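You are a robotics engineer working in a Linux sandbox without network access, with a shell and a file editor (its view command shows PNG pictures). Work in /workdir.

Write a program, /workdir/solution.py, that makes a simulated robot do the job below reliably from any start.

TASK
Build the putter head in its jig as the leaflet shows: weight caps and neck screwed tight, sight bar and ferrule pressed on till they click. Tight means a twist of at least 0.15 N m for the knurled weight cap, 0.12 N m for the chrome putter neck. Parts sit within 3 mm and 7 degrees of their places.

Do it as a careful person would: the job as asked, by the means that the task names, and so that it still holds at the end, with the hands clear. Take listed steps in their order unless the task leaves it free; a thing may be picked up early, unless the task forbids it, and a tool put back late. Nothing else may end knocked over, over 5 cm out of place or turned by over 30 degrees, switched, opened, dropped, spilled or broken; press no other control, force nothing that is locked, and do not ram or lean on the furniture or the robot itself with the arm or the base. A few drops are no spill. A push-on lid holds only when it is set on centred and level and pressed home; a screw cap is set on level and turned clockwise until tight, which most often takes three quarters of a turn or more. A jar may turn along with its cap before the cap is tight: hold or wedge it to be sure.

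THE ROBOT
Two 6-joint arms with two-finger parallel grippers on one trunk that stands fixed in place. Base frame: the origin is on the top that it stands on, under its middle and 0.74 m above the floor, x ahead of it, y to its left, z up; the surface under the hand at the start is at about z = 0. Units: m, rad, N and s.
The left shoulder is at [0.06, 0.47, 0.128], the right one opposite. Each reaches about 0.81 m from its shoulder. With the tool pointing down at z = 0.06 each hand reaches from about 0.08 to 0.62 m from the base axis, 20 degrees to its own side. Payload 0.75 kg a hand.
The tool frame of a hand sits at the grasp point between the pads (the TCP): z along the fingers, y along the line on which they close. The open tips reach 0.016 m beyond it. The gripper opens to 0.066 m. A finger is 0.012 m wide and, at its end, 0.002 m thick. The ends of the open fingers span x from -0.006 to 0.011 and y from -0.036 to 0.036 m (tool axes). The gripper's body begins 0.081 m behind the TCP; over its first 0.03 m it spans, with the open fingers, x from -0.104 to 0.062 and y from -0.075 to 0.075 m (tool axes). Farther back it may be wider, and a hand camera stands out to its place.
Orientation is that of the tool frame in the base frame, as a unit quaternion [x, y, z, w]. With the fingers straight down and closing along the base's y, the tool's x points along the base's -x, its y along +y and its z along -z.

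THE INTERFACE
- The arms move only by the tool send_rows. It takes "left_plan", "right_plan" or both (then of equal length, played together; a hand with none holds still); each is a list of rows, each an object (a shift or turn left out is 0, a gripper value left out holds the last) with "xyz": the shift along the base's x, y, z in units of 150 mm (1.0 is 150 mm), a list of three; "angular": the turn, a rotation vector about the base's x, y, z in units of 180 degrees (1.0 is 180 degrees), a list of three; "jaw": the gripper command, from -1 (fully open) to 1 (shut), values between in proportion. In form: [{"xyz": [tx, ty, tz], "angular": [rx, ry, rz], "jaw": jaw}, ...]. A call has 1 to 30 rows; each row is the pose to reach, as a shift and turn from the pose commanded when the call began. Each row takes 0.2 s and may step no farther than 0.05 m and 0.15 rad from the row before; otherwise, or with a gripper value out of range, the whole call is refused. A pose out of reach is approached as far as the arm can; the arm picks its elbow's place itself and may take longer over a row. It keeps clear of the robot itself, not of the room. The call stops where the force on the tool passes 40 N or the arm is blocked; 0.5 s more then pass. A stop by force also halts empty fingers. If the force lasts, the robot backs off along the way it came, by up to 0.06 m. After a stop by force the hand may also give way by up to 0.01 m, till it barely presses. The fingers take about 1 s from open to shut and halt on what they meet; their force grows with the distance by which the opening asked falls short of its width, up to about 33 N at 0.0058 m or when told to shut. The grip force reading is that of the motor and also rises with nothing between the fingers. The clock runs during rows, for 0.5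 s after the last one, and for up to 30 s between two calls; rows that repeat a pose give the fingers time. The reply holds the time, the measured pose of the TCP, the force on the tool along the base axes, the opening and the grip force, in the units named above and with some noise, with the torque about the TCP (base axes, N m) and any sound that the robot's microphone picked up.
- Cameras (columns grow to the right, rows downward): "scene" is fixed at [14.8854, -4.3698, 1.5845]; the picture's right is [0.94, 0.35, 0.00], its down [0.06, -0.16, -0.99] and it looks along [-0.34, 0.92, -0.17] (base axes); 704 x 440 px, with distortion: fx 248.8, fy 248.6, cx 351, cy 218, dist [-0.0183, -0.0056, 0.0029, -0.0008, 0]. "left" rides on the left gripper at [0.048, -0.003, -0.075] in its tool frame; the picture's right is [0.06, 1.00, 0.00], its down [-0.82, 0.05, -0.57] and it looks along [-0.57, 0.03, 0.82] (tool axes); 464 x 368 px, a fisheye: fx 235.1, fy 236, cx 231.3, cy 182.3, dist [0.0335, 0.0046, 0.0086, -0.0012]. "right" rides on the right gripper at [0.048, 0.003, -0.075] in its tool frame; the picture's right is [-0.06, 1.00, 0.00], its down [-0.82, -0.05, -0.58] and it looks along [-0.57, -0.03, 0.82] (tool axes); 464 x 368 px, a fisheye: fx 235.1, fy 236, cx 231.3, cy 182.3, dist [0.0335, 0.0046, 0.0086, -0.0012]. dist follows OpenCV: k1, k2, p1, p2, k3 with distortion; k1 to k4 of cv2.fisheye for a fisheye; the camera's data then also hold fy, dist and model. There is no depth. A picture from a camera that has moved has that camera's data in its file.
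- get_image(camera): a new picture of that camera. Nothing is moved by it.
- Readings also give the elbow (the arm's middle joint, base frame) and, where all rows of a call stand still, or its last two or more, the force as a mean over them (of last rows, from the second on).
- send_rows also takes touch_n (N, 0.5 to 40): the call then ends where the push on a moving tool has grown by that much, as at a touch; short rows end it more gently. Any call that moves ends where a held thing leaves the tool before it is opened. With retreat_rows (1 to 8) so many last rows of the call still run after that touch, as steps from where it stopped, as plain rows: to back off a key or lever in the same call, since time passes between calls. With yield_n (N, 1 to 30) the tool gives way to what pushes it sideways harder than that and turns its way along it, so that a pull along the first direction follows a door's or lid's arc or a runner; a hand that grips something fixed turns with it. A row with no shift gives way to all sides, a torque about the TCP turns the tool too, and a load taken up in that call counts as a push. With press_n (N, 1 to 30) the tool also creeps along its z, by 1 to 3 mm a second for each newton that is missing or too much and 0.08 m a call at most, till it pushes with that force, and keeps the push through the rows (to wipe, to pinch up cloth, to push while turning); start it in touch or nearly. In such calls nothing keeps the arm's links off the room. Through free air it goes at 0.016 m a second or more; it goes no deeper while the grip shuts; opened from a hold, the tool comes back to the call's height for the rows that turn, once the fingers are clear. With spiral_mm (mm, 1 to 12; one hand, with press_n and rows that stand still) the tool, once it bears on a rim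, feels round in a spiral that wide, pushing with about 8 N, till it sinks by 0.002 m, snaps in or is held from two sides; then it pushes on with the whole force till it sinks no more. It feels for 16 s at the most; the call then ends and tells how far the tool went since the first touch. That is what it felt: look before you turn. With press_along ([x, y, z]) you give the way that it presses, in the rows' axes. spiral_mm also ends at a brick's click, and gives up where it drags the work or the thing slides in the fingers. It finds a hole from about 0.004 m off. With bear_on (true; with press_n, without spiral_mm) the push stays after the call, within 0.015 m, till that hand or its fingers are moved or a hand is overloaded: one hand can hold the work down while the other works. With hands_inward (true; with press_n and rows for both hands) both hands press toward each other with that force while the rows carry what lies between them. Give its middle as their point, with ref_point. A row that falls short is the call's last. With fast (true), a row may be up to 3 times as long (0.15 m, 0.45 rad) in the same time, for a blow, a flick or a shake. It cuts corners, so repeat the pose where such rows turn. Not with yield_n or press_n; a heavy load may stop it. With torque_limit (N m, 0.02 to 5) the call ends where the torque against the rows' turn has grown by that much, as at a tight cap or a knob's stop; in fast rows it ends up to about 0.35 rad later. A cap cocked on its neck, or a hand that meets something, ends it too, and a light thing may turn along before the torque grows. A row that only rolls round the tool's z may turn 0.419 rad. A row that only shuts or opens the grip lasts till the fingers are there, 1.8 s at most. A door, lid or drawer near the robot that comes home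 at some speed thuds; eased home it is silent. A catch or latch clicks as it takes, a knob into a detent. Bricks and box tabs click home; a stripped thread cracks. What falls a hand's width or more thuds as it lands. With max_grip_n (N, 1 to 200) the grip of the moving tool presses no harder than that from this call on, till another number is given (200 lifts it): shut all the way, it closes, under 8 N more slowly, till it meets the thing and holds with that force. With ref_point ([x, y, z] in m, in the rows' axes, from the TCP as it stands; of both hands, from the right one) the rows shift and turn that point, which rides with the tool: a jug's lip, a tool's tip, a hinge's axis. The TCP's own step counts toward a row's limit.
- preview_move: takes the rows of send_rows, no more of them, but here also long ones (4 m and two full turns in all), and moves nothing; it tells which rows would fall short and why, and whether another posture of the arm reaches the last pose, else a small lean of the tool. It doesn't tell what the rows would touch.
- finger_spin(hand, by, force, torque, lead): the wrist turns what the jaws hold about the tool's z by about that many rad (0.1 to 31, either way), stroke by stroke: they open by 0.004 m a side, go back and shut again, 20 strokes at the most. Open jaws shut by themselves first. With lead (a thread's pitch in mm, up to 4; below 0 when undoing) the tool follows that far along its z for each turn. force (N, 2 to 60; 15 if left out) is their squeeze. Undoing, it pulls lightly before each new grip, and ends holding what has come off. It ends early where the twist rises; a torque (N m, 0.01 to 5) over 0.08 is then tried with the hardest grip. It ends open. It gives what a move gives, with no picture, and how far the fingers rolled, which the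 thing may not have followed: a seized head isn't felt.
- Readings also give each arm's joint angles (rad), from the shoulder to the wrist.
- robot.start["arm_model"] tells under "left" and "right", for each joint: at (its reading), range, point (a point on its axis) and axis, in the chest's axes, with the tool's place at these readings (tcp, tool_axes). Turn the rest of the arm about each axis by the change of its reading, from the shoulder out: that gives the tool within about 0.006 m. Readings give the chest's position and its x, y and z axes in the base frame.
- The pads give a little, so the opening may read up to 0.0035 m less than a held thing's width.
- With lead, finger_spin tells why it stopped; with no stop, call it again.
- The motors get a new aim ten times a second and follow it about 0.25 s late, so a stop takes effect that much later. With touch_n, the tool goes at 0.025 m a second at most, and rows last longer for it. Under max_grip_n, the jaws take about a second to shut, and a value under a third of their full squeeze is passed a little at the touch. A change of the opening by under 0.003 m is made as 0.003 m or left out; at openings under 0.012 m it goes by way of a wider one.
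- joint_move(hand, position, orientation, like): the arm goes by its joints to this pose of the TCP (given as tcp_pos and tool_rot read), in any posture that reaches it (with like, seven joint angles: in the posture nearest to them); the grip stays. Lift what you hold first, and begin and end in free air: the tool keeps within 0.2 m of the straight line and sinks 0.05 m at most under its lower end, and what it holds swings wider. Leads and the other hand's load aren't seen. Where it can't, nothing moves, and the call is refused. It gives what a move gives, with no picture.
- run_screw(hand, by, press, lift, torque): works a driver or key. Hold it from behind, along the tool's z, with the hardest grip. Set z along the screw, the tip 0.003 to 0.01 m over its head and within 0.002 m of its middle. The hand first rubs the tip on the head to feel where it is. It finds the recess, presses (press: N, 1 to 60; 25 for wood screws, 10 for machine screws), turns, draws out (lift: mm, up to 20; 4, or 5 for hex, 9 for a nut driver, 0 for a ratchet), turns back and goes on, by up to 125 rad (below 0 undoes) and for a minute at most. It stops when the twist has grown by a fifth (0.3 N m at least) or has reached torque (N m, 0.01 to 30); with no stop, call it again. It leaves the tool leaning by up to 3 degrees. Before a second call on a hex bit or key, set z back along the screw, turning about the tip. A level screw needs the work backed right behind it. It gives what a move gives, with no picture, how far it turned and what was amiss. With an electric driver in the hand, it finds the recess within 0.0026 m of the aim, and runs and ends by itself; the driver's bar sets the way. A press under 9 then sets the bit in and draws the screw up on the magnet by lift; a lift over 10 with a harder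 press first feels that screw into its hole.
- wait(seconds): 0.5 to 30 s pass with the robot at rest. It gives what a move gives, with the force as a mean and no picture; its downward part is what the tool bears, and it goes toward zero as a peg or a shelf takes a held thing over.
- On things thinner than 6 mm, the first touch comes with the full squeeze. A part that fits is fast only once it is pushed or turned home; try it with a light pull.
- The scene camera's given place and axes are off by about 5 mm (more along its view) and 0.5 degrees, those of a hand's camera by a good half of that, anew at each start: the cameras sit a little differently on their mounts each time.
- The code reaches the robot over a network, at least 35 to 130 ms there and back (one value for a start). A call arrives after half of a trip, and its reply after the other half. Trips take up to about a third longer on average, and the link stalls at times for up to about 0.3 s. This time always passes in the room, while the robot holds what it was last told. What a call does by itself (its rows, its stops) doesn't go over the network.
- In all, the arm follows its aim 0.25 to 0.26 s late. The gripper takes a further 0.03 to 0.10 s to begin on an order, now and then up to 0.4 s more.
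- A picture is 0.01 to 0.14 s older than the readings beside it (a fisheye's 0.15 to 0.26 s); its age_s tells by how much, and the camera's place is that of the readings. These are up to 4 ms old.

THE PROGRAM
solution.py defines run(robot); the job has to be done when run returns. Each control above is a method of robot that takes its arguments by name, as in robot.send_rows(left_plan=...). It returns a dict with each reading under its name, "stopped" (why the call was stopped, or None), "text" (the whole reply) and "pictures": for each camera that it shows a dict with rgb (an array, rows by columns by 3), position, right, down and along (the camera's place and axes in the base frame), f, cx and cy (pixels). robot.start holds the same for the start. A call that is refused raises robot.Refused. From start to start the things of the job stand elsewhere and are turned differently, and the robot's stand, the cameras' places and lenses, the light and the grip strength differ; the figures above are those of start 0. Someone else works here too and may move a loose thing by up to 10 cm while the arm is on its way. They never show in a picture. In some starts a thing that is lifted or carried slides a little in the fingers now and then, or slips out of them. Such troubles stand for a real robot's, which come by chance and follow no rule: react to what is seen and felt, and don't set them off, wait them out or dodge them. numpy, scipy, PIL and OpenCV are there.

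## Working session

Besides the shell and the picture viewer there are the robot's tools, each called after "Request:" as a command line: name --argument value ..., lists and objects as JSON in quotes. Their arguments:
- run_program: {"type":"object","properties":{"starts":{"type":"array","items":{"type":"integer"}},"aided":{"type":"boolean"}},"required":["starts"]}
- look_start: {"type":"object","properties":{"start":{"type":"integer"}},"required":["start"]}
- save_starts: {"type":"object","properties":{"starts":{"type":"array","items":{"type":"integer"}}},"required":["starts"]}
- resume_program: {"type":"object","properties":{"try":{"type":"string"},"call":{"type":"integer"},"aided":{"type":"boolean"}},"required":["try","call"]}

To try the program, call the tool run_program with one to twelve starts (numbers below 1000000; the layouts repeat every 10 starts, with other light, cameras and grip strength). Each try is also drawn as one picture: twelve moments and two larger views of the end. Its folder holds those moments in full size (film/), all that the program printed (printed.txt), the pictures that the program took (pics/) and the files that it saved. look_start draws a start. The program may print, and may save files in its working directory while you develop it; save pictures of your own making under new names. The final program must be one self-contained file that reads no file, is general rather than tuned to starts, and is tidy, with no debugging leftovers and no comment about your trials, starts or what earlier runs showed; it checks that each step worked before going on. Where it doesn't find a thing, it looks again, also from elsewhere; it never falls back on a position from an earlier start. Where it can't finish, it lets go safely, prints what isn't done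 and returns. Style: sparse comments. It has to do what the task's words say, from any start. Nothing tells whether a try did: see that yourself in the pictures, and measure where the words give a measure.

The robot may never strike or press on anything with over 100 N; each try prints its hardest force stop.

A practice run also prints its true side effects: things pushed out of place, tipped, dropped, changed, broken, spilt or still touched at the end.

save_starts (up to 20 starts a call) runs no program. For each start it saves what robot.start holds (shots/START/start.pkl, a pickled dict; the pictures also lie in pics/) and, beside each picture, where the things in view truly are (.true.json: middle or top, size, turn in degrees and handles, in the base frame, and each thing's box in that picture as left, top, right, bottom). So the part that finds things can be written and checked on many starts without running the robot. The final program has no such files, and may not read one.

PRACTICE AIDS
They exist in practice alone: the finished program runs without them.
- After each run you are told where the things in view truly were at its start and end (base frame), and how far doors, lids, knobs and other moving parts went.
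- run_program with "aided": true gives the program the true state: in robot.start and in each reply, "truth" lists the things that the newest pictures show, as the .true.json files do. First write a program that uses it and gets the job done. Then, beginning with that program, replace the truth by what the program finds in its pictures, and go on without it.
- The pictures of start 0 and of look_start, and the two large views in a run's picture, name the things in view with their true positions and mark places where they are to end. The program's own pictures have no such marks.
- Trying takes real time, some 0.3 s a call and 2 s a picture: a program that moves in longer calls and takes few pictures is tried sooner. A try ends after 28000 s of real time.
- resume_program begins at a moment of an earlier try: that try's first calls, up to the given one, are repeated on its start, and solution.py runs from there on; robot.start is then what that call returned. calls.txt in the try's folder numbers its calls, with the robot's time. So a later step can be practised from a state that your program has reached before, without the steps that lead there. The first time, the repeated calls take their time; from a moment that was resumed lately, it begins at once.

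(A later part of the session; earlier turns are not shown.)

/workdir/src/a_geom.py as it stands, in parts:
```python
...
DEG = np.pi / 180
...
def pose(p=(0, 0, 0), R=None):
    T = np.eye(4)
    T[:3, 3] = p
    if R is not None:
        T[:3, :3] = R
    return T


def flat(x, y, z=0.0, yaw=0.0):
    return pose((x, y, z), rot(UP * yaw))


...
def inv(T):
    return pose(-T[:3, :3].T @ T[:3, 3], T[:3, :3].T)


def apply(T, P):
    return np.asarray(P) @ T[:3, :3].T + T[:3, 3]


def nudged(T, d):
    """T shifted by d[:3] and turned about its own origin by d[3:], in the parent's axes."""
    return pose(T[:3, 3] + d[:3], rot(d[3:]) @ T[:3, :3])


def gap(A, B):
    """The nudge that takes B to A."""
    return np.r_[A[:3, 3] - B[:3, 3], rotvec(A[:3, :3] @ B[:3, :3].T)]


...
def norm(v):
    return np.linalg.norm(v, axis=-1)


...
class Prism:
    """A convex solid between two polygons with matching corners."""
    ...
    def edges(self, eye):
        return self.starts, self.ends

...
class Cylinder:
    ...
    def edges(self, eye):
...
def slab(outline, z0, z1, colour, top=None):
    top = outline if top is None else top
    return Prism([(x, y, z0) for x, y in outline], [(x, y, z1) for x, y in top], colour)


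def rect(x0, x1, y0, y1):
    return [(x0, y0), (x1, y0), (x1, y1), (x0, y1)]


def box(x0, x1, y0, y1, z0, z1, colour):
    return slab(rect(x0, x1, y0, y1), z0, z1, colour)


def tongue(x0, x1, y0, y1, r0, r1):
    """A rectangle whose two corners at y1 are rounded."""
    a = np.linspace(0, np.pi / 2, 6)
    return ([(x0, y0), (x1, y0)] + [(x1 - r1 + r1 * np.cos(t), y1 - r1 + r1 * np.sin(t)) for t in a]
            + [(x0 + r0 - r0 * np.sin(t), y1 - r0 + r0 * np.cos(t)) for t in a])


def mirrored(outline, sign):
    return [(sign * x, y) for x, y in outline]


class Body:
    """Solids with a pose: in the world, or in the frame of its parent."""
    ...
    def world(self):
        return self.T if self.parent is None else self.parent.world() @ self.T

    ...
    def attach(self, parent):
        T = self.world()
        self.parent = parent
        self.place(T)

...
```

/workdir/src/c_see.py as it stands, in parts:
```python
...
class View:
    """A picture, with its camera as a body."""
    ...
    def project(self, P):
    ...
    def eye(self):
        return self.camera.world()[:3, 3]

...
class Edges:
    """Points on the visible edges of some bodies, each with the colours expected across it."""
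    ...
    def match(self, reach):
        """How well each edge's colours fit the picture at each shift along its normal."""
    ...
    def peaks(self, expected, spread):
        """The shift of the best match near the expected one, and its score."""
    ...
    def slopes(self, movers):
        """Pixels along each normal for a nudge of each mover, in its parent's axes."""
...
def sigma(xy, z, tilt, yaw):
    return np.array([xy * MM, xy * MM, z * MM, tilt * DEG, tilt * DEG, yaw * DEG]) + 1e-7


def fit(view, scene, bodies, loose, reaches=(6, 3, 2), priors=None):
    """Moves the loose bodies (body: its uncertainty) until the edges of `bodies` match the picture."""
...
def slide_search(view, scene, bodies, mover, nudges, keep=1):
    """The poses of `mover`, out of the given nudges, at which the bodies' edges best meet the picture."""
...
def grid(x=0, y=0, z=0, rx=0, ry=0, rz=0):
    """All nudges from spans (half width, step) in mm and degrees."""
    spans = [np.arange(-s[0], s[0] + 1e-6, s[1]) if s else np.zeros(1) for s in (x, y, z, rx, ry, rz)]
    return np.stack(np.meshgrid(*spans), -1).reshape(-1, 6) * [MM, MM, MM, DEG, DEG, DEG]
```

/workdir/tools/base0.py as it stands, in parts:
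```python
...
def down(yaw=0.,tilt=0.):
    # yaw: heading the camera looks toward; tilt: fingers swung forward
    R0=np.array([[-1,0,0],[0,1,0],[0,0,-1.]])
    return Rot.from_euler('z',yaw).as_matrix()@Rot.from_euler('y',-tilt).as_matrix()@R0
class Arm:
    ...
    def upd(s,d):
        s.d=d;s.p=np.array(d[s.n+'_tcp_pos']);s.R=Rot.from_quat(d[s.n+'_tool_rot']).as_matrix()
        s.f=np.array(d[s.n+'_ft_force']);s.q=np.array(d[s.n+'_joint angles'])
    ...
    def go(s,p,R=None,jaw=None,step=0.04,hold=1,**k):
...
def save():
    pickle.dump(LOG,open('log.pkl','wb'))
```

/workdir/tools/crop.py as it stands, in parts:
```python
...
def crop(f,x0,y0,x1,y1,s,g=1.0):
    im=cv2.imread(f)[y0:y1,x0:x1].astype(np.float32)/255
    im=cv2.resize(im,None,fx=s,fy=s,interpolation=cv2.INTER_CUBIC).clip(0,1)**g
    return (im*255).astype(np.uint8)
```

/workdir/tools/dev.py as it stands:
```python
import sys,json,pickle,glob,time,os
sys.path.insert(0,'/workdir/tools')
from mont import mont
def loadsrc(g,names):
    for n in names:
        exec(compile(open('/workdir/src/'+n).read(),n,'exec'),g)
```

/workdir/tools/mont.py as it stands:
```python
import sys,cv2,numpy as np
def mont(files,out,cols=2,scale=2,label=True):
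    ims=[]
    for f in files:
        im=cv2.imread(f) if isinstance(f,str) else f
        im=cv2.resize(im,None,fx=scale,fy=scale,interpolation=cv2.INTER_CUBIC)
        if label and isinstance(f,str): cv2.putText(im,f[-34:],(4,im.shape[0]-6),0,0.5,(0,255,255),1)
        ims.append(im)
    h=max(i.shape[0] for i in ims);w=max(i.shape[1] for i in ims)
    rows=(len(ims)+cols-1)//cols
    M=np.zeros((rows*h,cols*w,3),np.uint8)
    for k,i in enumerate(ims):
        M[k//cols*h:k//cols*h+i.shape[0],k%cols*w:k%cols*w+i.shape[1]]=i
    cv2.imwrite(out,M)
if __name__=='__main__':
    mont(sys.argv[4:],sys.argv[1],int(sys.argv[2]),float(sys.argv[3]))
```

```bash
cd /workdir; cat > tools/pmodels.py <<'E'
TABLE=(88,130,105);WOOD=(210,175,122);STEEL=(198,204,211);BASE=(74,73,73);NYLON=(245,245,236);BLACK=(64,64,70);HOLE=(26,26,30)
FINGER=(40,43,42);BLUE=(52,110,205);REDR=(98,13,16);BRASS=(135,104,38);CAP=(112,110,110);ORANGE=(238,128,48);RED=(205,45,45);FERR=(30,28,28);CHROME=(130,125,120);WHITE=(250,250,244)
VAGUE=('leaflet','hand')
PAR=dict(
 jpx=80,jpy=75,jpz=14,jbx=95,jby=75,jbz=5,jh=22,jhm=18,bl=7,bw=7,bc=2,fx=43,fy=51,sx=57,sy0=-34,sy1=21,rx=38,ry=51,px=13,py=30,pr=3.5,ph=20,boltx=88,bolty=63,boltr=4.5,bolth=8,
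 by=-27,bh=24,slx=33.5,sly0=-48.5,sly1=-44,slo=29,pkx=20.5,pky0=-41,pky1=-30,pkz=10,wx=56,wi=17,wz=5,wr0=14,wr1=18,web=4,spx=7,spy=45,spz=23,stx=37,sty=31,stz=30,sr=3,nx=46,ny=-37,pinz=29,pinx=46,
 bdz=8,c0=-90,c1=-30,c2=30,c3=90,r0=-57.5,r1=2.5,dx=-55,dy=62.5,gx=50,gy=62.5,capr=11.3,caph=19.5,
 rsz=8,iy=-75,hx=40,hw=7,hz=14,plz=21,ply=-34,pby=16,pst=16,psr=7,phx=46,phy=8,phr=3.7,ribx=6,riby0=26,riby1=80,ribw=1,pend=88,ih=31)
class NS:
    def __init__(s,d): s.__dict__.update(d)
def m_jig(p):
    S=[box(-p.jbx,p.jbx,-p.jby,p.jby,0,p.jbz,BASE),box(-p.jpx,p.jpx,-p.jpy,p.jpy,p.jbz,p.jpz,STEEL)]
    for s in (1,-1):
        for lo,hi in [(rect(p.fx-p.bl,p.fx+p.bl,-p.fy-p.bw,-p.fy),rect(p.fx-p.bl,p.fx+p.bl,-p.fy-p.bw,-p.fy-p.bc)),
                      (rect(p.rx-p.bl,p.rx+p.bl,p.ry,p.ry+p.bw),rect(p.rx-p.bl,p.rx+p.bl,p.ry+p.bc,p.ry+p.bw))]+[
                      (rect(p.sx,p.sx+p.bw,y-p.bl,y+p.bl),rect(p.sx+p.bc,p.sx+p.bw,y-p.bl,y+p.bl)) for y in (p.sy0,p.sy1)]:
            S+=[slab(mirrored(lo,s),p.jpz,p.jhm,NYLON),slab(mirrored(lo,s),p.jhm,p.jh,NYLON,mirrored(hi,s))]
        S.append(Cylinder(s*p.px,p.py,p.pr,p.jpz,p.ph,NYLON))
    return S
def m_frame(p):
    S=[box(-p.slx,p.slx,p.sly1,p.pky0,0,p.bh,BLACK),box(-p.slx,p.slx,p.pky1,p.by,0,p.bh,BLACK),box(-p.pkx,p.pkx,p.pky0,p.pky1,0,p.bh-.3,HOLE),
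       box(-p.slx,p.slx,p.sly0,p.sly1,0,p.bh-.3,HOLE),box(-p.wi,p.wi,p.by,p.web,0,p.wz,BLACK),box(-p.spx,p.spx,p.by,p.spy,0,p.spz,BLACK)]
    for s in (1,-1):
        S+=[slab(mirrored(rect(p.slx,56,-50,p.by),s),0,p.bh,BLACK),slab(mirrored(rect(p.slo,p.slx,-50,p.sly0),s),0,p.bh,BLACK),slab(mirrored(rect(p.pkx,p.slx,p.pky0,p.pky1),s),0,p.bh,BLACK),
            slab(mirrored(tongue(p.wi,p.wx,p.by,50,p.wr0,p.wr1),s),0,p.wz,BLACK),Cylinder(s*p.stx,p.sty,p.sr,p.wz,p.stz,CHROME)]
    S+=[Cylinder(p.nx,p.ny,p.sr,p.bh,35,CHROME),Cylinder(-p.pinx,p.ny,p.sr,p.bh,p.pinz,CHROME)]
    return S
def m_board(p):
    z=p.bdz
    S=[box(-115,115,-87.5,87.5,0,z,WOOD)]
    for x,c in zip((p.c0,p.c1,p.c2,p.c3),(BRASS,BRASS,REDR,REDR)): S.append(Cylinder(x,p.r0,13,z,z+8,c))
    for x in (p.c0,p.c1): S+=[Cylinder(x,p.r1,12,z,z+8,(160,135,95)),Cylinder(x,p.r1,p.capr,z+8,p.caph,CAP)]
    S+=[Cylinder(p.c3,p.r1,7,z,z+15,FERR),box(p.dx-20,p.dx+20,p.dy-5,p.dy+5,z,z+14,BLUE),box(p.gx-27,p.gx+27,p.gy-5,p.gy+5,z,z+10,RED)]
    return S
def m_rest(p):
    S=[box(-50,50,-95,95,0,p.rsz,WOOD),box(-p.hx,p.hx,p.iy-p.hw,p.iy+p.hw,p.rsz,p.hz,WOOD),box(-33,33,p.iy-2,p.iy+2,p.rsz,p.ih,ORANGE),
       box(-56,56,p.ply,p.ply+p.pby,16,p.plz,WHITE),slab(tongue(-p.pst,p.pst,p.ply+p.pby,p.ply+p.pend,p.psr,p.psr),16,p.plz,WHITE)]
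    for s in (1,-1):
        S+=[Cylinder(s*p.phx,p.ply+p.phy,p.phr,17,p.plz+.05,(110,100,85)),box(s*p.ribx-p.ribw,s*p.ribx+p.ribw,p.ply+p.riby0,p.ply+p.riby1,p.plz,24.5,WHITE)]
    return S
MODELS=dict(jig=m_jig,frame=m_frame,board=m_board,rest=m_rest)
E
cat > tools/ba.py <<'E'
def draw(v,scene,bodies,s=3,crop=None):
    im=cv2.resize(v.rgb.astype(np.uint8)[...,::-1],None,fx=s,fy=s,interpolation=cv2.INTER_CUBIC)
    e=Edges(v,scene,bodies,2.0,3000)
    if len(e.local):
        e.match(2);sh,sc=e.peaks(np.zeros(len(e.uv)),1.)
        for u,a,b in zip(e.uv,sh,sc):
            c=(0,255,0) if b>0.3 and abs(a)<0.7 else (0,255,255) if b>0.3 else (255,0,255)
            cv2.circle(im,tuple(((u+.5)*s-.5).round().astype(int)),1 if s>3 else 0,c,-1 if s>3 else 2)
    if crop: im=im[crop[1]*s:crop[3]*s,crop[0]*s:crop[2]*s]
    return im
class E2(Edges):
    def points(self, body, scene, eye, spacing, most):
        loc,al,so=Edges.points(self,body,scene,eye,spacing,most)
        e=apply(inv(body.world()),eye);ids=np.zeros(len(loc),int);fr=np.zeros(len(loc))
        for k in np.unique(so):
            a,b=body.solids[k].edges(e);m=np.flatnonzero(so==k)
            d=loc[m,None]-a;t=((d*(b-a)).sum(-1)/(((b-a)**2).sum(-1)+1e-15)).clip(0,1)
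            j=norm(d-t[...,None]*(b-a)).argmin(1);ids[m]=j;fr[m]=t[np.arange(len(m)),j]
        return loc,al,so*1000+ids+fr*0.999
    def relocal(self,solids):
        out=self.local.copy()
        for k,b in enumerate(self.bodies):
            if b.name not in solids: continue
            e=apply(inv(b.world()),self.view.eye());m=np.flatnonzero(self.which==k);so=(self.solid[m]//1000).astype(int)
            for q in np.unique(so):
                a,c=solids[b.name][q].edges(e);mm=m[so==q];j=(self.solid[mm]%1000).astype(int);fr=(self.solid[mm]%1)/0.999
                out[mm]=a[j]+(c-a)[j]*fr[:,None]
        return out
def ba_step(views,par,models,free,shared,reach,par0,psig=3.,spread=None):
    # views: list of (view, scene, bodies, {mover:sigma}, priors); shared: {body:sigma}
    names=list(free);n=len(names);sh=list(shared)
    base={m:f(NS(par)) for m,f in models.items()}
    alt=[]
    for k in names:
        q=dict(par);q[k]+=0.05;d={}
        for m,f in models.items():
            S=f(NS(q))
            if any(not np.allclose(a.edges(np.array([.3,.2,.1]))[0],b.edges(np.array([.3,.2,.1]))[0],atol=1e-8,rtol=0) for a,b in zip(S,base[m])): d[m]=S
        alt.append(d)
    N=n+6*len(sh);data=[]
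    for v,scene,bodies,own,pri in views:
        for b in scene:
            if b.name in base: b.solids=base[b.name]
        e=E2(v,scene,bodies,3.,900);e.match(reach+1)
        uv0=v.project(e.world(e.relocal(base)))
        Jp=np.stack([((v.project(e.world(e.relocal(d)))-uv0)*e.normal).sum(1)/0.05 if d else np.zeros(len(uv0)) for d in alt],1) if n else np.zeros((len(uv0),0))
        data.append((e,np.c_[Jp,e.slopes(sh)] if sh else Jp,e.slopes(list(own)),own,pri))
    x=np.zeros(N);ys=[np.zeros(d[2].shape[1]) for d in data]
    K=np.diag(np.concatenate([np.full(n,1/psig**2)]+[1/shared[b]**2 for b in sh]));dr=np.r_[[par[k]-par0[k] for k in names],np.zeros(6*len(sh))]
    for sp in np.geomspace(reach,spread or max(0.5,reach/4),6):
        H=K.copy();g=-K@dr;keep=[];res=[]
        for (e,A,B,own,pri),y in zip(data,ys):
            ex=A@x+B@y;s,sc=e.peaks(ex,1.5*sp);w=e.weight*sc/(1+((s-ex)/sp)**2)**2/max(.7,sp)**2
            Kc=np.diag(1/np.concatenate(list(own.values()))**2);dc=np.concatenate([gap(m.T,pri[m]) for m in own])
            Hb=np.linalg.inv((B.T*w)@B+Kc);C=(A.T*w)@B;gb=B.T@(w*s)-Kc@dc
            H+=(A.T*w)@A-C@Hb@C.T;g+=A.T@(w*s)-C@Hb@gb;keep.append((Hb,C,gb));res.append((s-ex)[sc>0.3])
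        x=np.linalg.solve(H,g);ys=[Hb@(gb-C.T@x) for Hb,C,gb in keep]
    for k,d in zip(names,x): par[k]+=d
    for i,b in enumerate(sh): b.T=nudged(b.T,x[n+6*i:n+6*i+6])
    for (e,A,B,own,pri),y in zip(data,ys):
        for i,m in enumerate(own): m.T=nudged(m.T,y[6*i:6*i+6])
    r=np.concatenate(res);print('reach',reach,'n',len(r),'mad',np.median(abs(r)).round(3),'bias',r.mean().round(3))
    return dict(zip(names,np.sqrt(np.diag(np.linalg.inv(H)))))
E
cat > tools/calib1.py <<'E'
import sys;sys.path.insert(0,'/workdir/tools')
from dev import *
loadsrc(globals(),['a_geom.py','../tools/pmodels.py','c_see.py','../tools/ba.py'])
L=[l for l in pickle.load(open('/workdir/runs/006_start6/log.pkl','rb')) if l['kind']=='pic']
p=NS(PAR)
W=dict(jig=Body('jig',m_jig(p),flat(.28,-.135,0,-88*DEG)),frame=Body('frame',m_frame(p),flat(.166,.026,0,-75*DEG)),board=Body('board',m_board(p),flat(.31,-.363,0,-84*DEG)),rest=Body('rest',m_rest(p),flat(.212,.195,0,-81*DEG)))
def hand():
    S=[]
    for s in (1,-1): S.append(Prism([(x,s*y,17) for x,y in rect(-8,13,31,37)],[(x,s*y,-55) for x,y in rect(-30,24,31,75)],FINGER))
    return S
main=['jig']*6+['frame']*7+['board']*10+['rest']*9+['frame']*4
views=[]
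for l,m in zip(L,main):
    pic=l['d']['pictures'][l['arm']]
    tool=Body('hand',hand(),pose(l['p'],l['R']));cam=Body('cam',[],pose(pic['position'],np.c_[pic['right'],pic['down'],pic['along']]));cam.attach(tool)
    v=View(pic,cam);scene=list(W.values())+[tool];T0=tool.T.copy()
    t=time.time()
    tool.T=slide_search(v,scene,[W[m]],tool,grid(x=(24,2),y=(24,2),rz=(6,3)))[0]
    t1=time.time()
    q=fit(v,scene,[W[m]],{tool:sigma(8,8,3,3)},(8,5,3),{tool:T0})
    print(m,(gap(tool.T,T0)*([1e3]*3+[1/DEG]*3)).round(1),np.round(q[W[m]],2),round(t1-t,2),round(time.time()-t1,2))
    views.append((v,scene,[W[m]],{tool:sigma(8,8,3,3)},{tool:T0}))
par=dict(PAR)
for reach in (6,4,3,2,2):
    sd=ba_step(views,par,MODELS,list(par),{},reach,PAR)
print(' '.join(f'{k}={v:.2f}({sd[k]:.2f})' for k,v in par.items()))
pickle.dump((par,[v[0].camera.parent.T for v in views]),open('/workdir/tools/c1.pkl','wb'))
mont([draw(*views[i][:3],4,(100,0,350,215)) for i in (1,4,9,12)],'/workdir/view/a.png',2,1)
mont([draw(*views[i][:3],4,(100,0,350,215)) for i in (14,20,25,31)],'/workdir/view/b.png',2,1)
E
time python3 tools/calib1.py
```

```text
jig [-11.2  -2.5   2.7   1.   -3.1   0.5] [  0.43 377.03] 0.11 0.04
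jig [-11.6  -4.7   2.6   1.6  -4.8   0.1] [  0.42 375.62] 0.1 0.04
jig [-2.  -4.9  0.9  0.8  0.5  0.4] [  0.42 375.99] 0.1 0.04
jig [-11.   -6.    2.1   0.7  -3.8   0.6] [  0.44 356.11] 0.1 0.04
jig [-2.1 -8.7 -0.8  2.3 -0.  -1.2] [  0.37 367.45] 0.09 0.04
jig [-2.7 -5.1 -4.  -0.8 -0.5  0.8] [  0.49 359.44] 0.09 0.04
frame [ 1.6  0.9  0.1  0.3  2.6 -1.3] [  0.51 316.02] 0.08 0.04
frame [-2.4  0.1  1.7  0.3  0.9 -1.3] [  0.43 302.31] 0.08 0.04
frame [-0.4 -2.5 -0.4  1.3  3.5 -1.7] [  0.49 294.37] 0.08 0.04
frame [-0.6 -1.5 -1.1 -0.1  2.9 -0.9] [  0.51 296.02] 0.08 0.04
frame [-0.4 -3.2 -1.2  0.1  3.2 -1.5] [  0.42 298.22] 0.08 0.04
frame [ 1.2 -3.9  5.8 -1.3  1.5 -2. ] [  0.45 262.46] 0.07 0.04
frame [-2.2 -4.4 -0.7  1.5  1.5 -0.6] [  0.55 281.77] 0.08 0.04
board [ 0.3  1.8  0.   1.6 -0.2 -1.4] [  0.9  443.39] 0.1 0.03
board [-0.7  1.2  0.3  1.6 -0.4 -1.7] [  0.9 412.7] 0.09 0.04
board [-2.5  0.2 -0.6  1.6  0.2 -1.5] [  0.86 422.56] 0.1 0.04
board [ 0.7  1.3  1.2  1.3 -0.9 -1.5] [  0.86 437.66] 0.1 0.04
board [-3.4 -0.4 -0.8  2.  -0.1 -1.1] [  0.76 423.87] 0.1 0.04
board [ 0.7 -1.4  1.6  1.9  0.  -1.6] [  0.76 414.46] 0.1 0.03
board [-2.4 -0.4 -0.3  2.1 -0.3 -1.1] [  0.73 424.8 ] 0.1 0.04
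board [-3.5 -0.5 -1.6  1.8 -0.4 -1.2] [  0.69 419.48] 0.11 0.04
board [-2.6 -0.4  0.4  1.7 -0.2 -1.8] [  0.71 414.17] 0.1 0.04
board [-1.4  0.3  0.1  1.8 -0.4 -1.7] [  0.75 420.63] 0.11 0.03
rest [ 0.5 -2.8 -0.1  0.6 -2.4  0.5] [  0.68 324.87] 0.08 0.03
rest [ 0.4 -4.7 -0.4  1.2 -2.3  0.1] [  0.58 353.6 ] 0.07 0.03
rest [ 1.2 -7.1  1.5 -0.2 -2.8 -0.2] [  0.61 336.79] 0.09 0.03
rest [-0.3 -9.   3.2 -1.6 -2.3 -0.4] [  0.6  326.03] 0.08 0.03
rest [ 0.1 -3.7  2.1  0.1 -1.7 -0.1] [  0.56 390.57] 0.09 0.04
rest [ -4.8 -10.6   3.6  -1.4  -1.8  -0.6] [  0.45 362.5 ] 0.08 0.03
rest [-0.6 -5.4 -1.3  1.1 -2.6  0.1] [  0.53 306.9 ] 0.06 0.03
rest [-1.1 -6.2  0.8 -1.6 -2.5 -0.3] [  0.57 328.63] 0.08 0.03
rest [-3.6 -7.8  3.3 -2.5  0.1 -1. ] [  0.62 408.5 ] 0.09 0.04
frame [ 0.1 -7.1  1.9 -1.4 -0.3  0.8] [  0.48 300.91] 0.07 0.03
frame [-1.2 -9.8  3.  -0.6 -0.6  0.4] [  0.45 322.71] 0.07 0.04
frame [-0.7 -9.4  4.  -1.7  0.6  0.3] [  0.46 304.48] 0.08 0.04
frame [-5.1 -7.7  9.3  0.7 -0.1 -0.2] [  0.47 291.97] 0.07 0.04
reach 6 n 16531 mad 0.194 bias -0.024
reach 4 n 16902 mad 0.162 bias -0.02
reach 3 n 16856 mad 0.159 bias -0.015
reach 2 n 16761 mad 0.15 bias -0.019
reach 2 n 16743 mad 0.147 bias -0.019
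jpx=78.84(0.86) jpy=73.78(0.80) jpz=13.75(0.70) jbx=96.72(1.06) jby=76.00(0.83) jbz=4.56(0.77) jh=23.42(0.72) jhm=19.46(0.73) bl=8.01(0.10) bw=9.51(0.13) bc=3.34(0.09) fx=44.37(0.49) fy=44.31(0.49) sx=55.24(0.60) sy0=-29.47(0.34) sy1=24.55(0.30) rx=38.38(0.43) ry=54.17(0.60) px=14.25(0.19) py=34.36(0.40) pr=3.70(0.09) ph=19.85(0.77) boltx=88.00(3.00) bolty=63.00(3.00) boltr=4.50(3.00) bolth=8.00(3.00) by=-25.20(0.06) bh=19.80(0.14) slx=33.62(0.08) sly0=-46.95(0.09) sly1=-43.25(0.05) slo=29.60(0.15) pkx=20.57(0.04) pky0=-40.15(0.05) pky1=-29.08(0.06) pkz=10.00(3.00) wx=56.22(0.05) wi=21.37(0.12) wz=2.83(0.16) wr0=13.70(0.29) wr1=13.32(0.23) web=3.08(0.19) spx=6.64(0.08) spy=42.70(0.13) spz=18.82(0.17) stx=39.12(0.14) sty=32.25(0.14) stz=26.01(0.41) sr=2.42(0.06) nx=45.30(0.15) ny=-33.59(0.10) pinz=25.72(0.31) pinx=44.81(0.15) bdz=7.90(0.42) c0=-90.20(0.08) c1=-30.04(0.09) c2=30.18(0.11) c3=90.39(0.10) r0=-57.60(0.05) r1=2.71(0.07) dx=-55.36(0.12) dy=62.61(0.10) gx=50.12(0.15) gy=63.03(0.09) capr=11.99(0.05) caph=17.98(0.44) rsz=7.49(0.11) iy=-75.10(0.06) hx=42.43(0.13) hw=9.03(0.07) hz=15.52(0.19) plz=21.71(0.09) ply=-33.74(0.07) pby=17.78(0.05) pst=17.01(0.04) psr=8.10(0.29) phx=45.02(0.07) phy=8.72(0.07) phr=3.40(0.05) ribx=7.04(0.05) riby0=25.94(0.19) riby1=81.62(0.42) ribw=1.66(0.07) pend=87.76(0.11) ih=30.64(0.15)
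real	0m13.774s
user	0m19.896s
sys	0m0.323s
```

View /workdir/view/a.png

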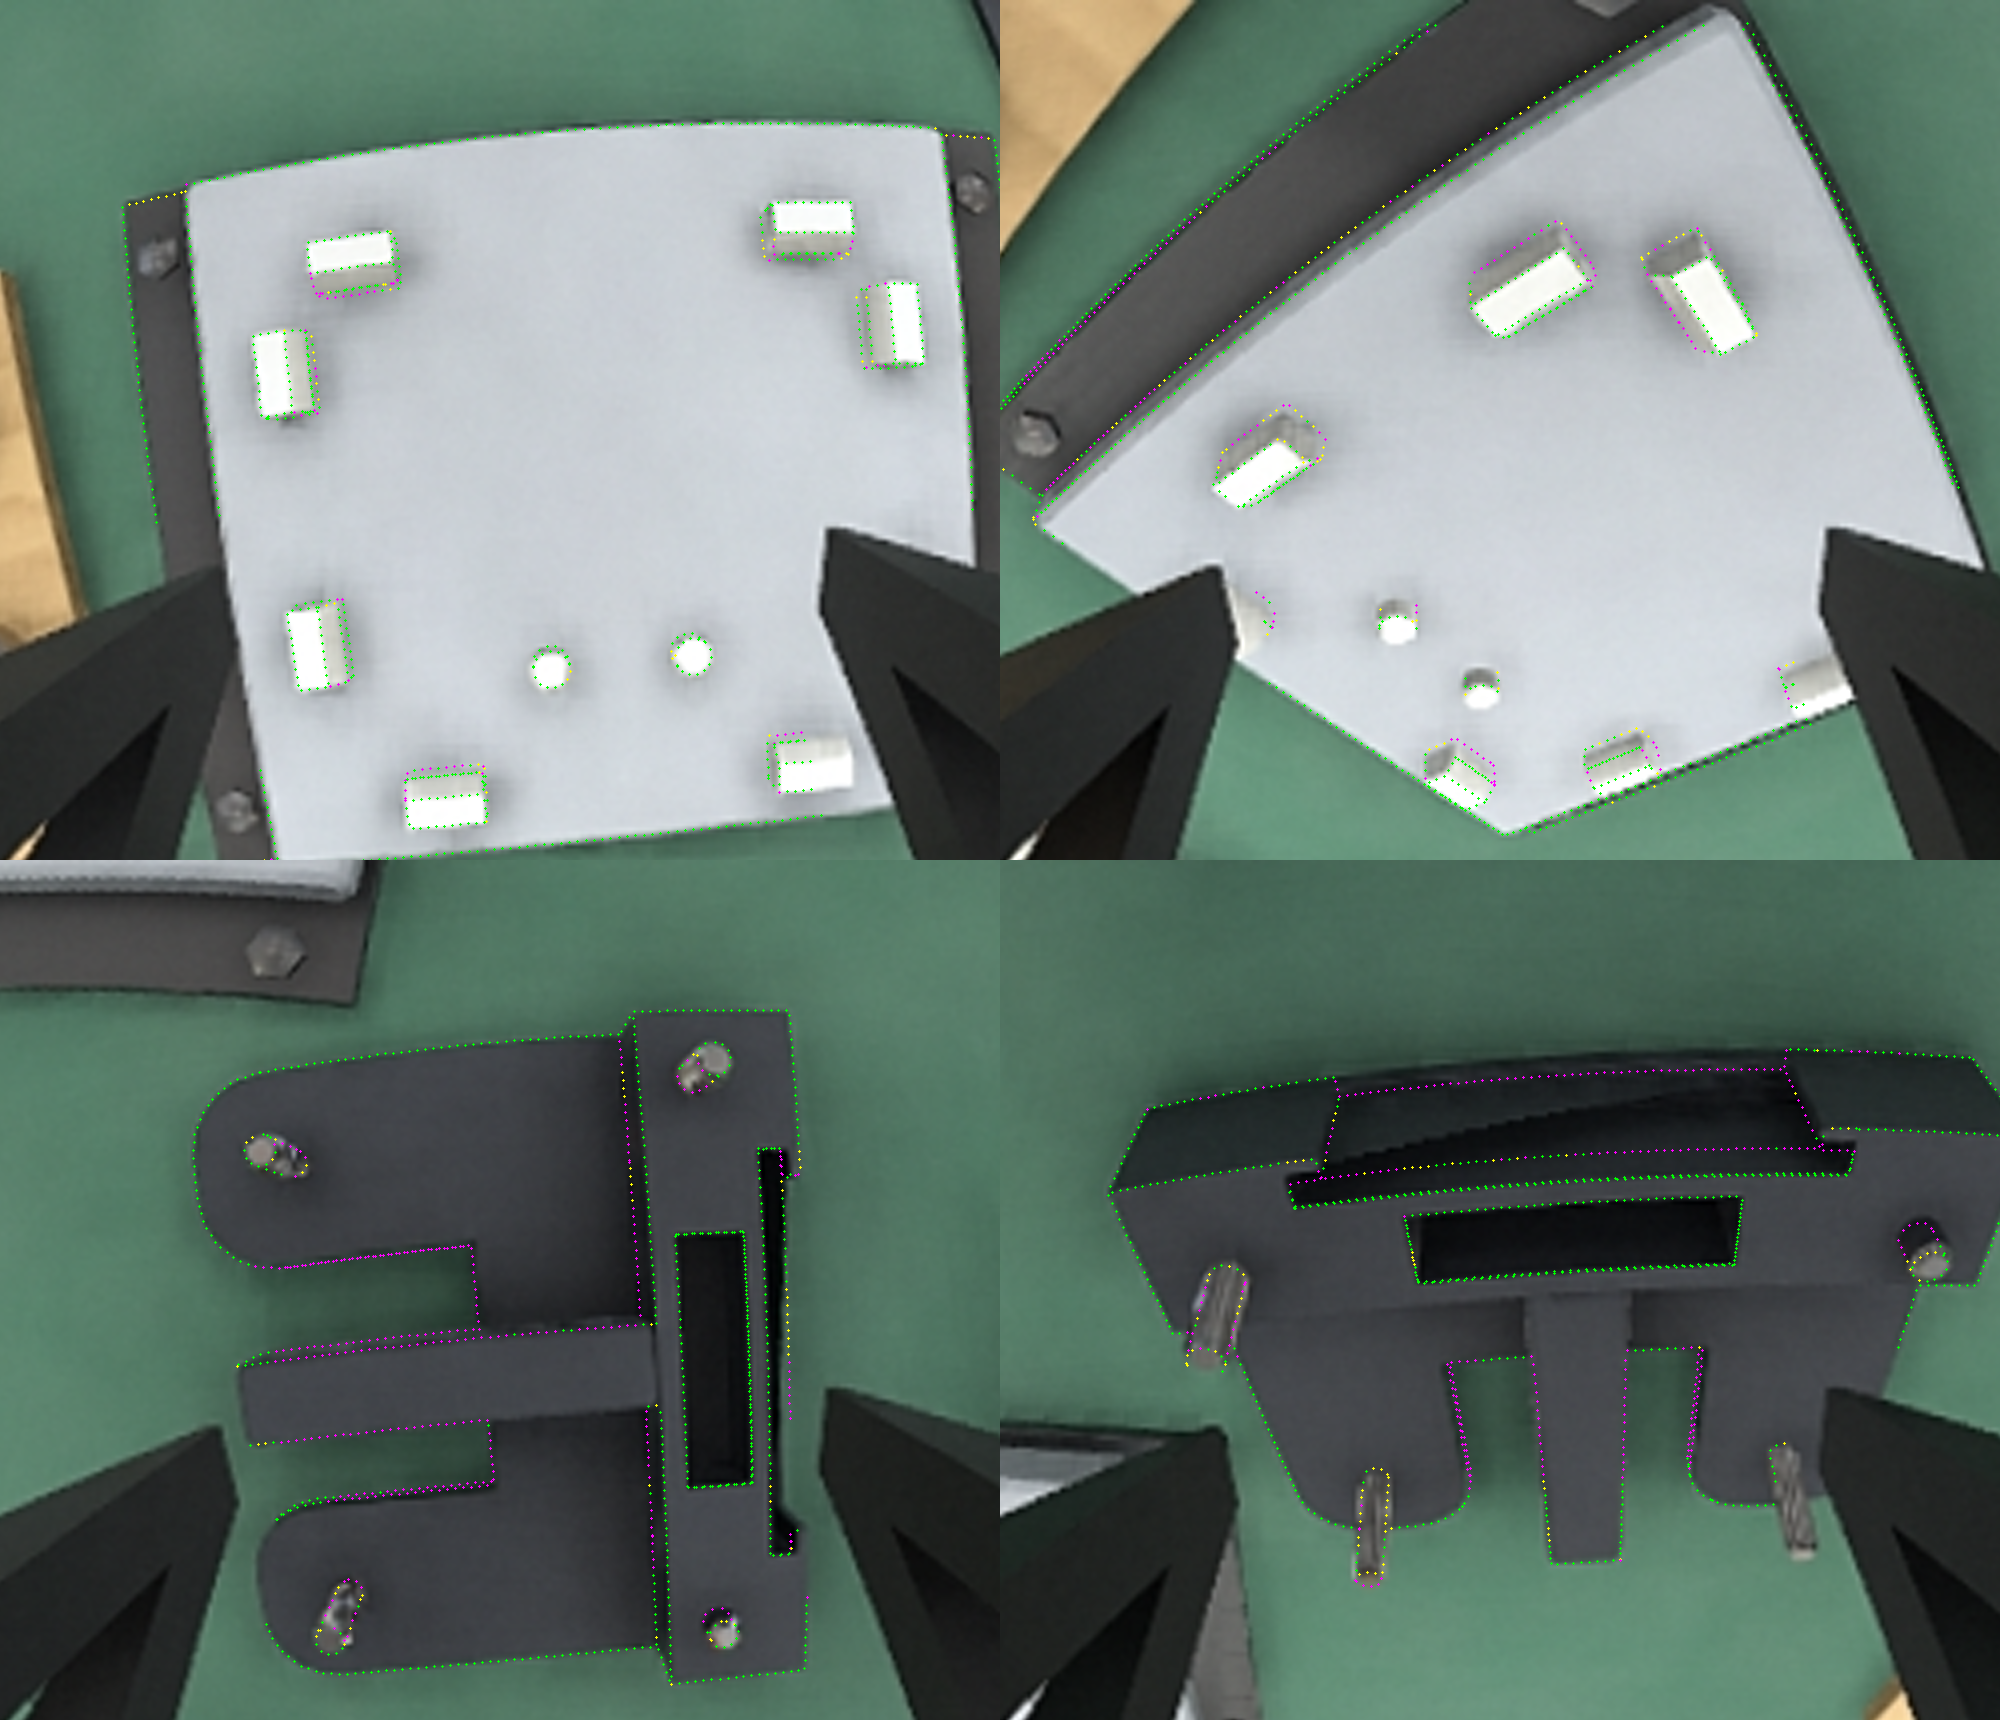

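View /workdir/view/b.png

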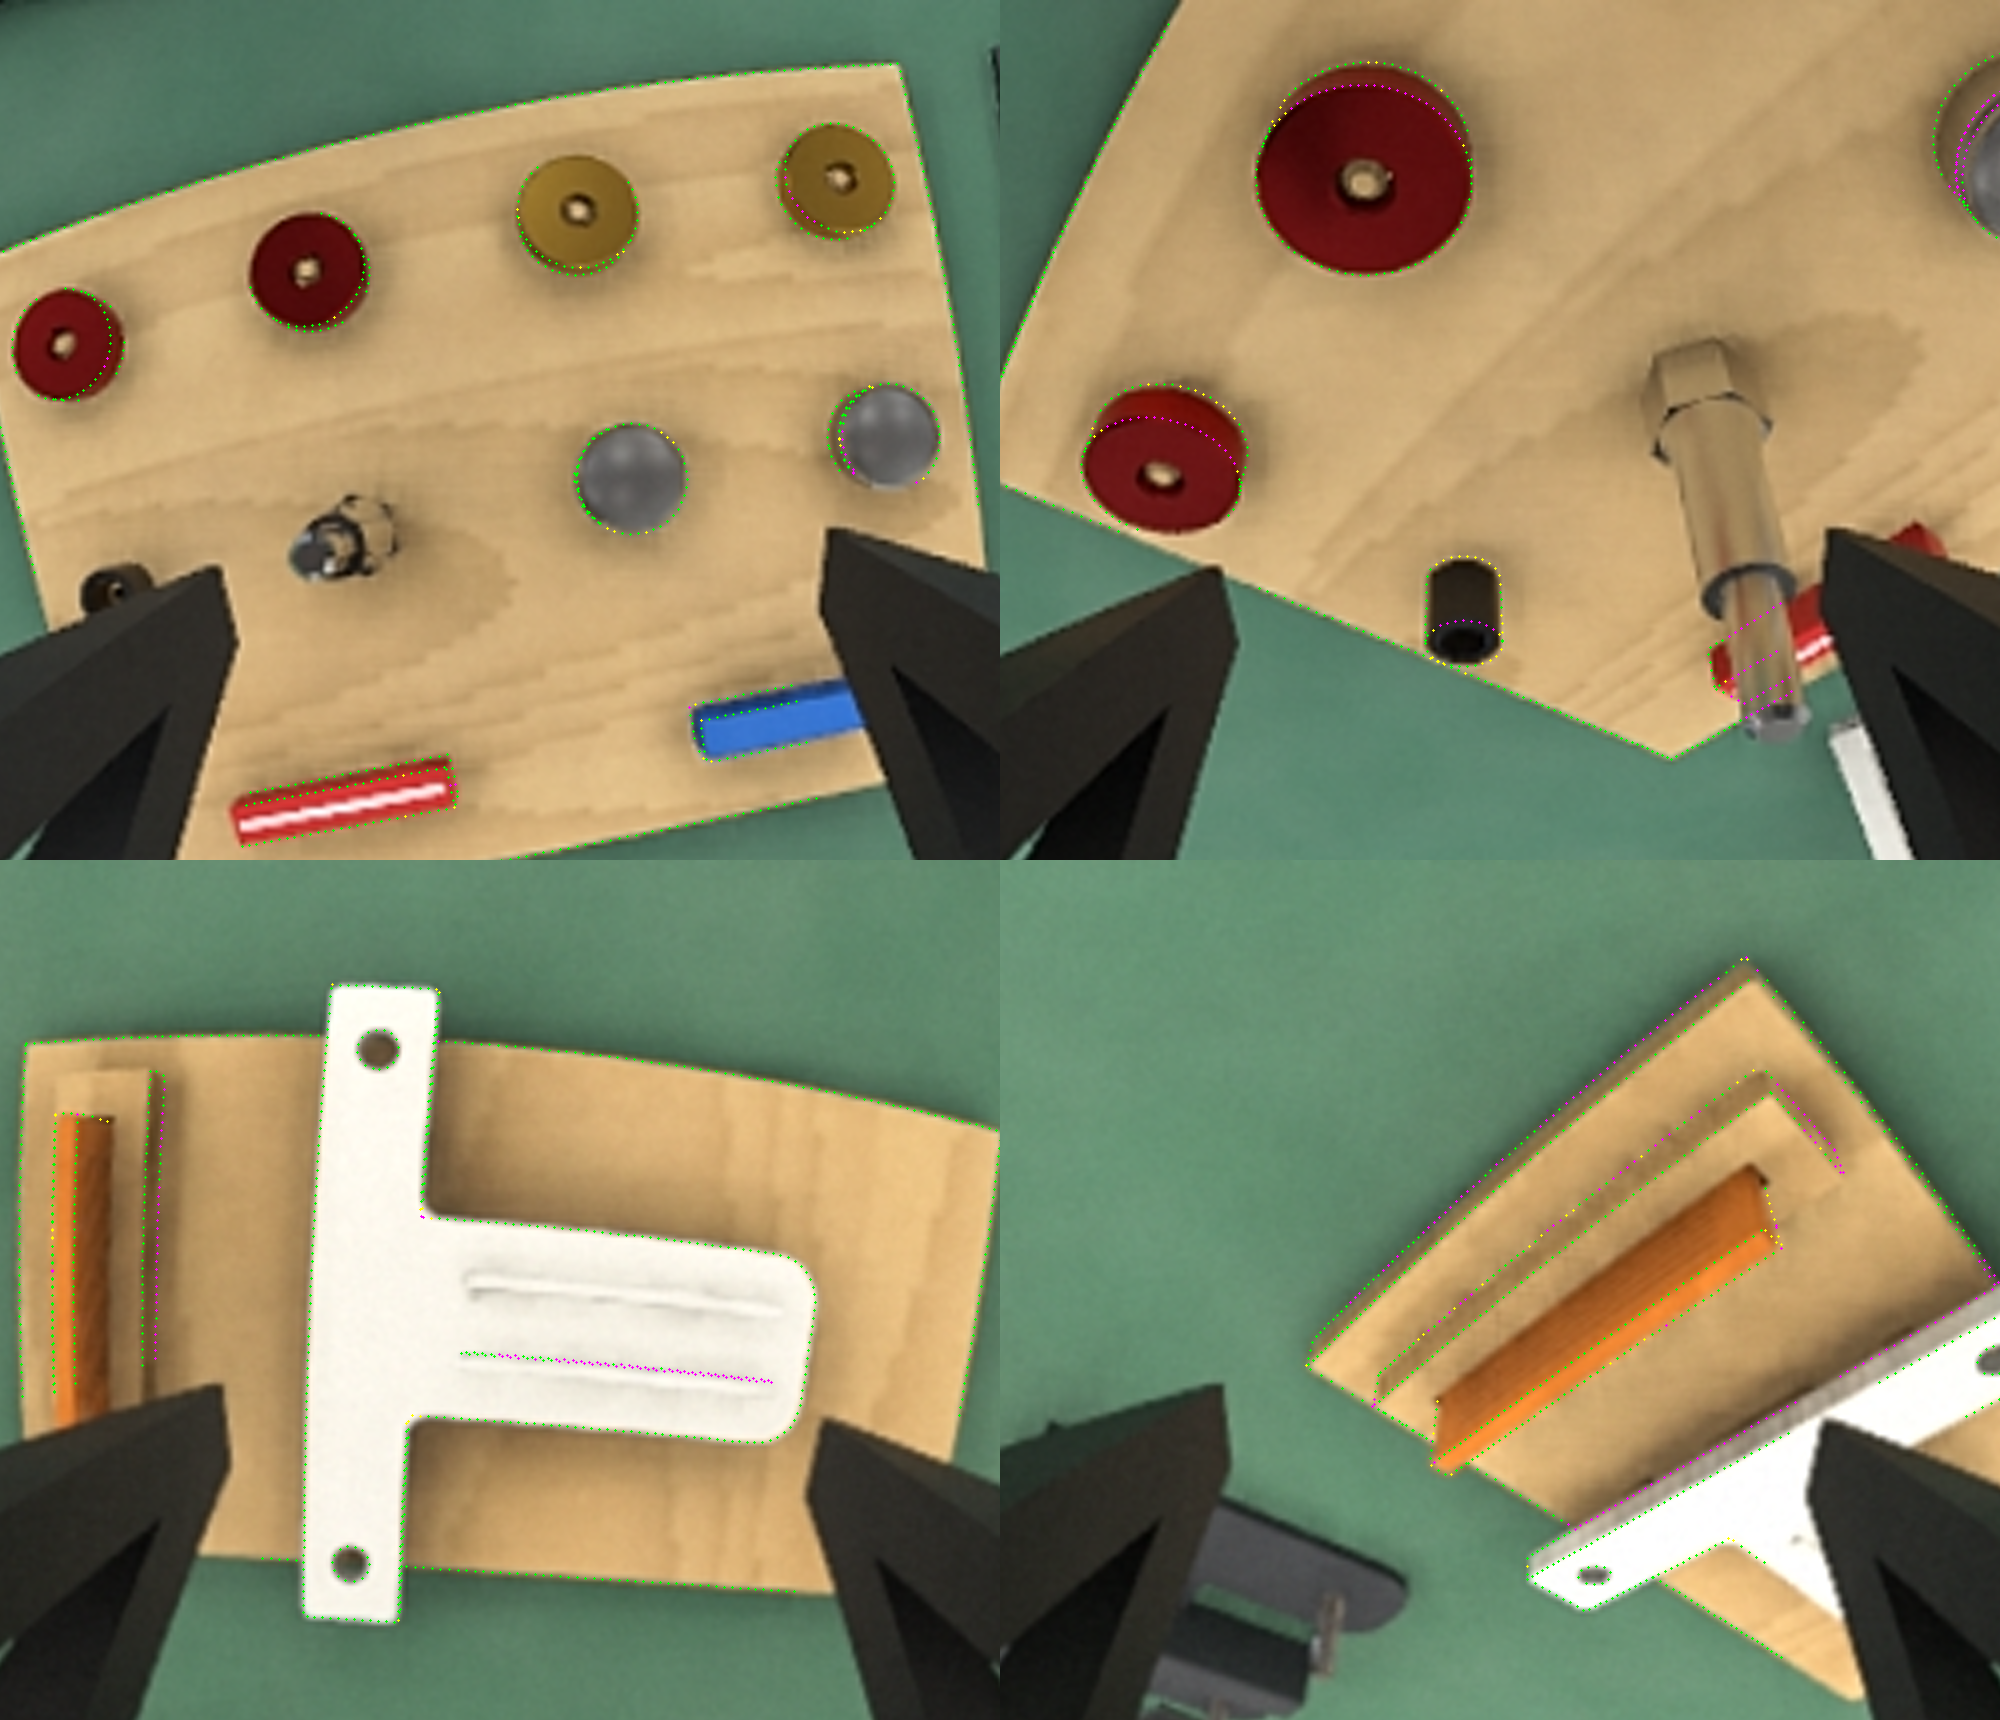

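```bash
cd /workdir; cat tools/base0.py > solution.py; cat >> solution.py <<'E'
def run(robot):
    a=Arm(robot,'right');b=Arm(robot,'left')
    try:
        b.go([0.22,-0.0,0.10],down(np.radians(-70),np.radians(-20)),hold=2)
        b.go([0.30,0.3,0.2],down(),hold=2)
        J=np.array([0.285,-0.135,0.0])
        a.go(J+[0,0,0.08],down(0,np.radians(-25)),hold=3)
        for j in (-1,-0.5,0,0.5,0.75,1,-1):
            a.go(a.cp,jaw=j,hold=6);a.pic('finger')
        b.go([0.32,0.3,0.08],down(0,np.radians(-25)),hold=3)
        for j in (-1,0,0.5,1,-1):
            b.go(b.cp,jaw=j,hold=6);b.pic('finger')
        # roll axis
        for y in (-60,-20,20,60,100,140,180,140,60,0):
            a.go(J+[0,0,0.08],down(np.radians(y)),hold=3);a.pic('roll')
        # small steps
        p0=J+[0,0,0.06]
        a.go(p0,down(),hold=3)
        for ax in range(3):
            for d in (2,4,6,8,10,8,6,4,2,0,-2,-4,-6,-8,-10,-6,-2,0):
                a.go(p0+np.eye(3)[ax]*d*1e-3,hold=1)
                if d in (10,2,-2,-10): a.pic('step')
        for k in range(3):
            a.upd(robot.wait(seconds=2));print(((a.p-a.cp)*1e3).round(1))
    finally: save()
E
```

```text
(no output)
```

Request:
run_program --starts '[6]'

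```text
start 6: the program ran to its end; ended at 131 s after 124 calls; force stops 0; side effects: none; picture: runs/007_start6/film.png
truly, at the start (base frame, m): black putter frame middle [0.166, 0.026, 0.018], turned -75.0 degrees; orange face insert middle [0.138, 0.183, 0.02], turned -81.0 degrees; blue damper block middle [0.367, -0.302, 0.015], turned -84.0 degrees; brass weight ring middle [0.244, -0.28, 0.012], turned -84.0 degrees; red weight ring middle [0.256, -0.399, 0.012], turned -84.0 degrees; brass weight ring middle [0.25, -0.339, 0.012], turned -84.0 degrees; red weight ring middle [0.262, -0.459, 0.012], turned -84.0 degrees; white crown plate middle [0.222, 0.197, 0.02], turned -81.0 degrees; knurled weight cap middle [0.304, -0.274, 0.014], turned -84.0 degrees; knurled weight cap middle [0.31, -0.333, 0.014], turned -84.0 degrees; red sight bar middle [0.378, -0.407, 0.013], turned 6.0 degrees; chrome putter neck middle [0.316, -0.393, 0.039], turned -84.0 degrees; black ferrule middle [0.322, -0.453, 0.016], turned -84.0 degrees; wooden peg board middle [0.31, -0.363, 0.008], turned -84.0 degrees; leaflet middle [0.549, -0.235, 0.133], turned -95.0 degrees; wooden plate rest middle [0.212, 0.195, 0.008], turned -81.0 degrees
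truly, at the end (base frame, m): black putter frame middle [0.166, 0.026, 0.018], turned -75.0 degrees; orange face insert middle [0.138, 0.183, 0.02], turned -81.0 degrees; blue damper block middle [0.367, -0.302, 0.015], turned -84.0 degrees; brass weight ring middle [0.244, -0.28, 0.012], turned -84.0 degrees; red weight ring middle [0.256, -0.399, 0.012], turned -84.0 degrees; brass weight ring middle [0.25, -0.339, 0.012], turned -84.0 degrees; red weight ring middle [0.262, -0.459, 0.012], turned -84.0 degrees; white crown plate middle [0.222, 0.197, 0.02], turned -81.0 degrees; knurled weight cap middle [0.304, -0.274, 0.014], turned -84.0 degrees; knurled weight cap middle [0.31, -0.333, 0.014], turned -84.0 degrees; red sight bar middle [0.378, -0.407, 0.013], turned 6.0 degrees; chrome putter neck middle [0.316, -0.393, 0.039], turned -84.0 degrees; black ferrule middle [0.322, -0.453, 0.016], turned -84.0 degrees; wooden plate rest middle [0.212, 0.195, 0.008], turned -81.0 degrees; wooden peg board middle [0.31, -0.363, 0.008], turned -84.0 degrees; leaflet middle [0.549, -0.235, 0.133], turned -95.0 degrees
285 -0.145  0.06 ] err mm [-2.4 -0.7 -7.1] deg [-0.8   0.46  0.  ] f [ 3.6  6.  -0.8] None [] 0.49
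right cmd [ 0.285 -0.141  0.06 ] err mm [-2.5 -4.9 -7. ] deg [-0.92  0.46  0.  ] f [-0.8 -1.  -2.8] None [] 0.49
right cmd [ 0.285 -0.137  0.06 ] err mm [-1.6 -5.4 -3.7] deg [-0.57  0.11  0.  ] f [-2.6 -5.2 -2. ] None [] 0.48
right cmd [ 0.285 -0.135  0.06 ] err mm [-1.5 -5.6 -3.1] deg [-0.46  0.11  0.  ] f [-3.4 -5.8 -0.2] None [] 0.51
right cmd [ 0.285 -0.135  0.062] err mm [-0.9 -4.8 -3.5] deg [-0.57  0.11  0.  ] f [-3.3 -6.3 -1.6] None [] 0.47
right cmd [ 0.285 -0.135  0.064] err mm [-1.8 -5.2 -5.3] deg [-0.69  0.23  0.  ] f [-2.7 -5.1 -1.1] None [] 0.49
right cmd [ 0.285 -0.135  0.066] err mm [-1.8 -5.1 -6. ] deg [-0.8   0.34  0.  ] f [-1.  -3.5 -2.3] None [] 0.49
right cmd [ 0.285 -0.135  0.068] err mm [-1.9 -5.4 -7.5] deg [-1.03  0.34  0.  ] f [-1.9 -3.5 -3.2] None [] 0.48
right cmd [ 0.285 -0.135  0.07 ] err mm [-1.9 -5.4 -8.6] deg [-1.03  0.46  0.  ] f [-0.1 -1.8 -2.1] None [] 0.48
right cmd [ 0.285 -0.135  0.068] err mm [-1.5 -4.5 -6.4] deg [-0.92  0.34  0.  ] f [ 0.1 -0.7 -0.8] None [] 0.46
right cmd [ 0.285 -0.135  0.066] err mm [-1.  -3.7 -4.3] deg [-0.57  0.23  0.11] f [-0.2 -0.5  0.2] None [] 0.49
right cmd [ 0.285 -0.135  0.064] err mm [-0.4 -2.4 -2.4] deg [-0.34  0.    0.11] f [2.  2.4 1.2] None [] 0.69
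right cmd [ 0.285 -0.135  0.062] err mm [ 0.2 -1.6 -0.5] deg [ 0.   -0.23  0.11] f [1.1 1.6 1.7] None [] 0.5
right cmd [ 0.285 -0.135  0.06 ] err mm [ 0.5 -1.1  1.3] deg [ 0.11 -0.34  0.11] f [0.7 1.1 2.6] None [] 0.5
right cmd [ 0.285 -0.135  0.058] err mm [ 0.6 -0.9  1.1] deg [ 0.23 -0.34  0.11] f [0.7 0.2 2.5] None [] 0.48
right cmd [ 0.285 -0.135  0.056] err mm [ 0.2 -1.1  1.5] deg [ 0.23 -0.34  0.11] f [0.9 0.6 3.3] None [] 0.53
right cmd [ 0.285 -0.135  0.054] err mm [ 0.3 -1.4  0.3] deg [ 0.11 -0.34  0.11] f [0.9 1.6 1.6] None [] 0.47
right cmd [ 0.285 -0.135  0.052] err mm [ 0.2 -1.3  1.5] deg [ 0.23 -0.34  0.11] f [0.8 0.3 3.2] None [] 0.73
right cmd [ 0.285 -0.135  0.05 ] err mm [ 0.3 -1.3  0.3] deg [ 0.11 -0.34  0.11] f [ 0.4 -0.6  1.9] None [] 0.49
right cmd [ 0.285 -0.135  0.054] err mm [-0.8 -2.5 -3.7] deg [-0.34  0.    0.11] f [-0.1  0.5 -0.4] None [] 0.46
right cmd [ 0.285 -0.135  0.058] err mm [-2.3 -5.  -7.5] deg [-1.03  0.34  0.11] f [-0.1 -1.1 -3.4] None [] 0.49
right cmd [ 0.285 -0.135  0.06 ] err mm [-2.5 -5.3 -9.3] deg [-1.15  0.46  0.11] f [ 1.8 -0.8 -2.6] None [] 0.48
[-2.3 -4.8 -8.9]
[-2.2 -4.5 -8.5]
[-2.3 -4.4 -8. ]
```

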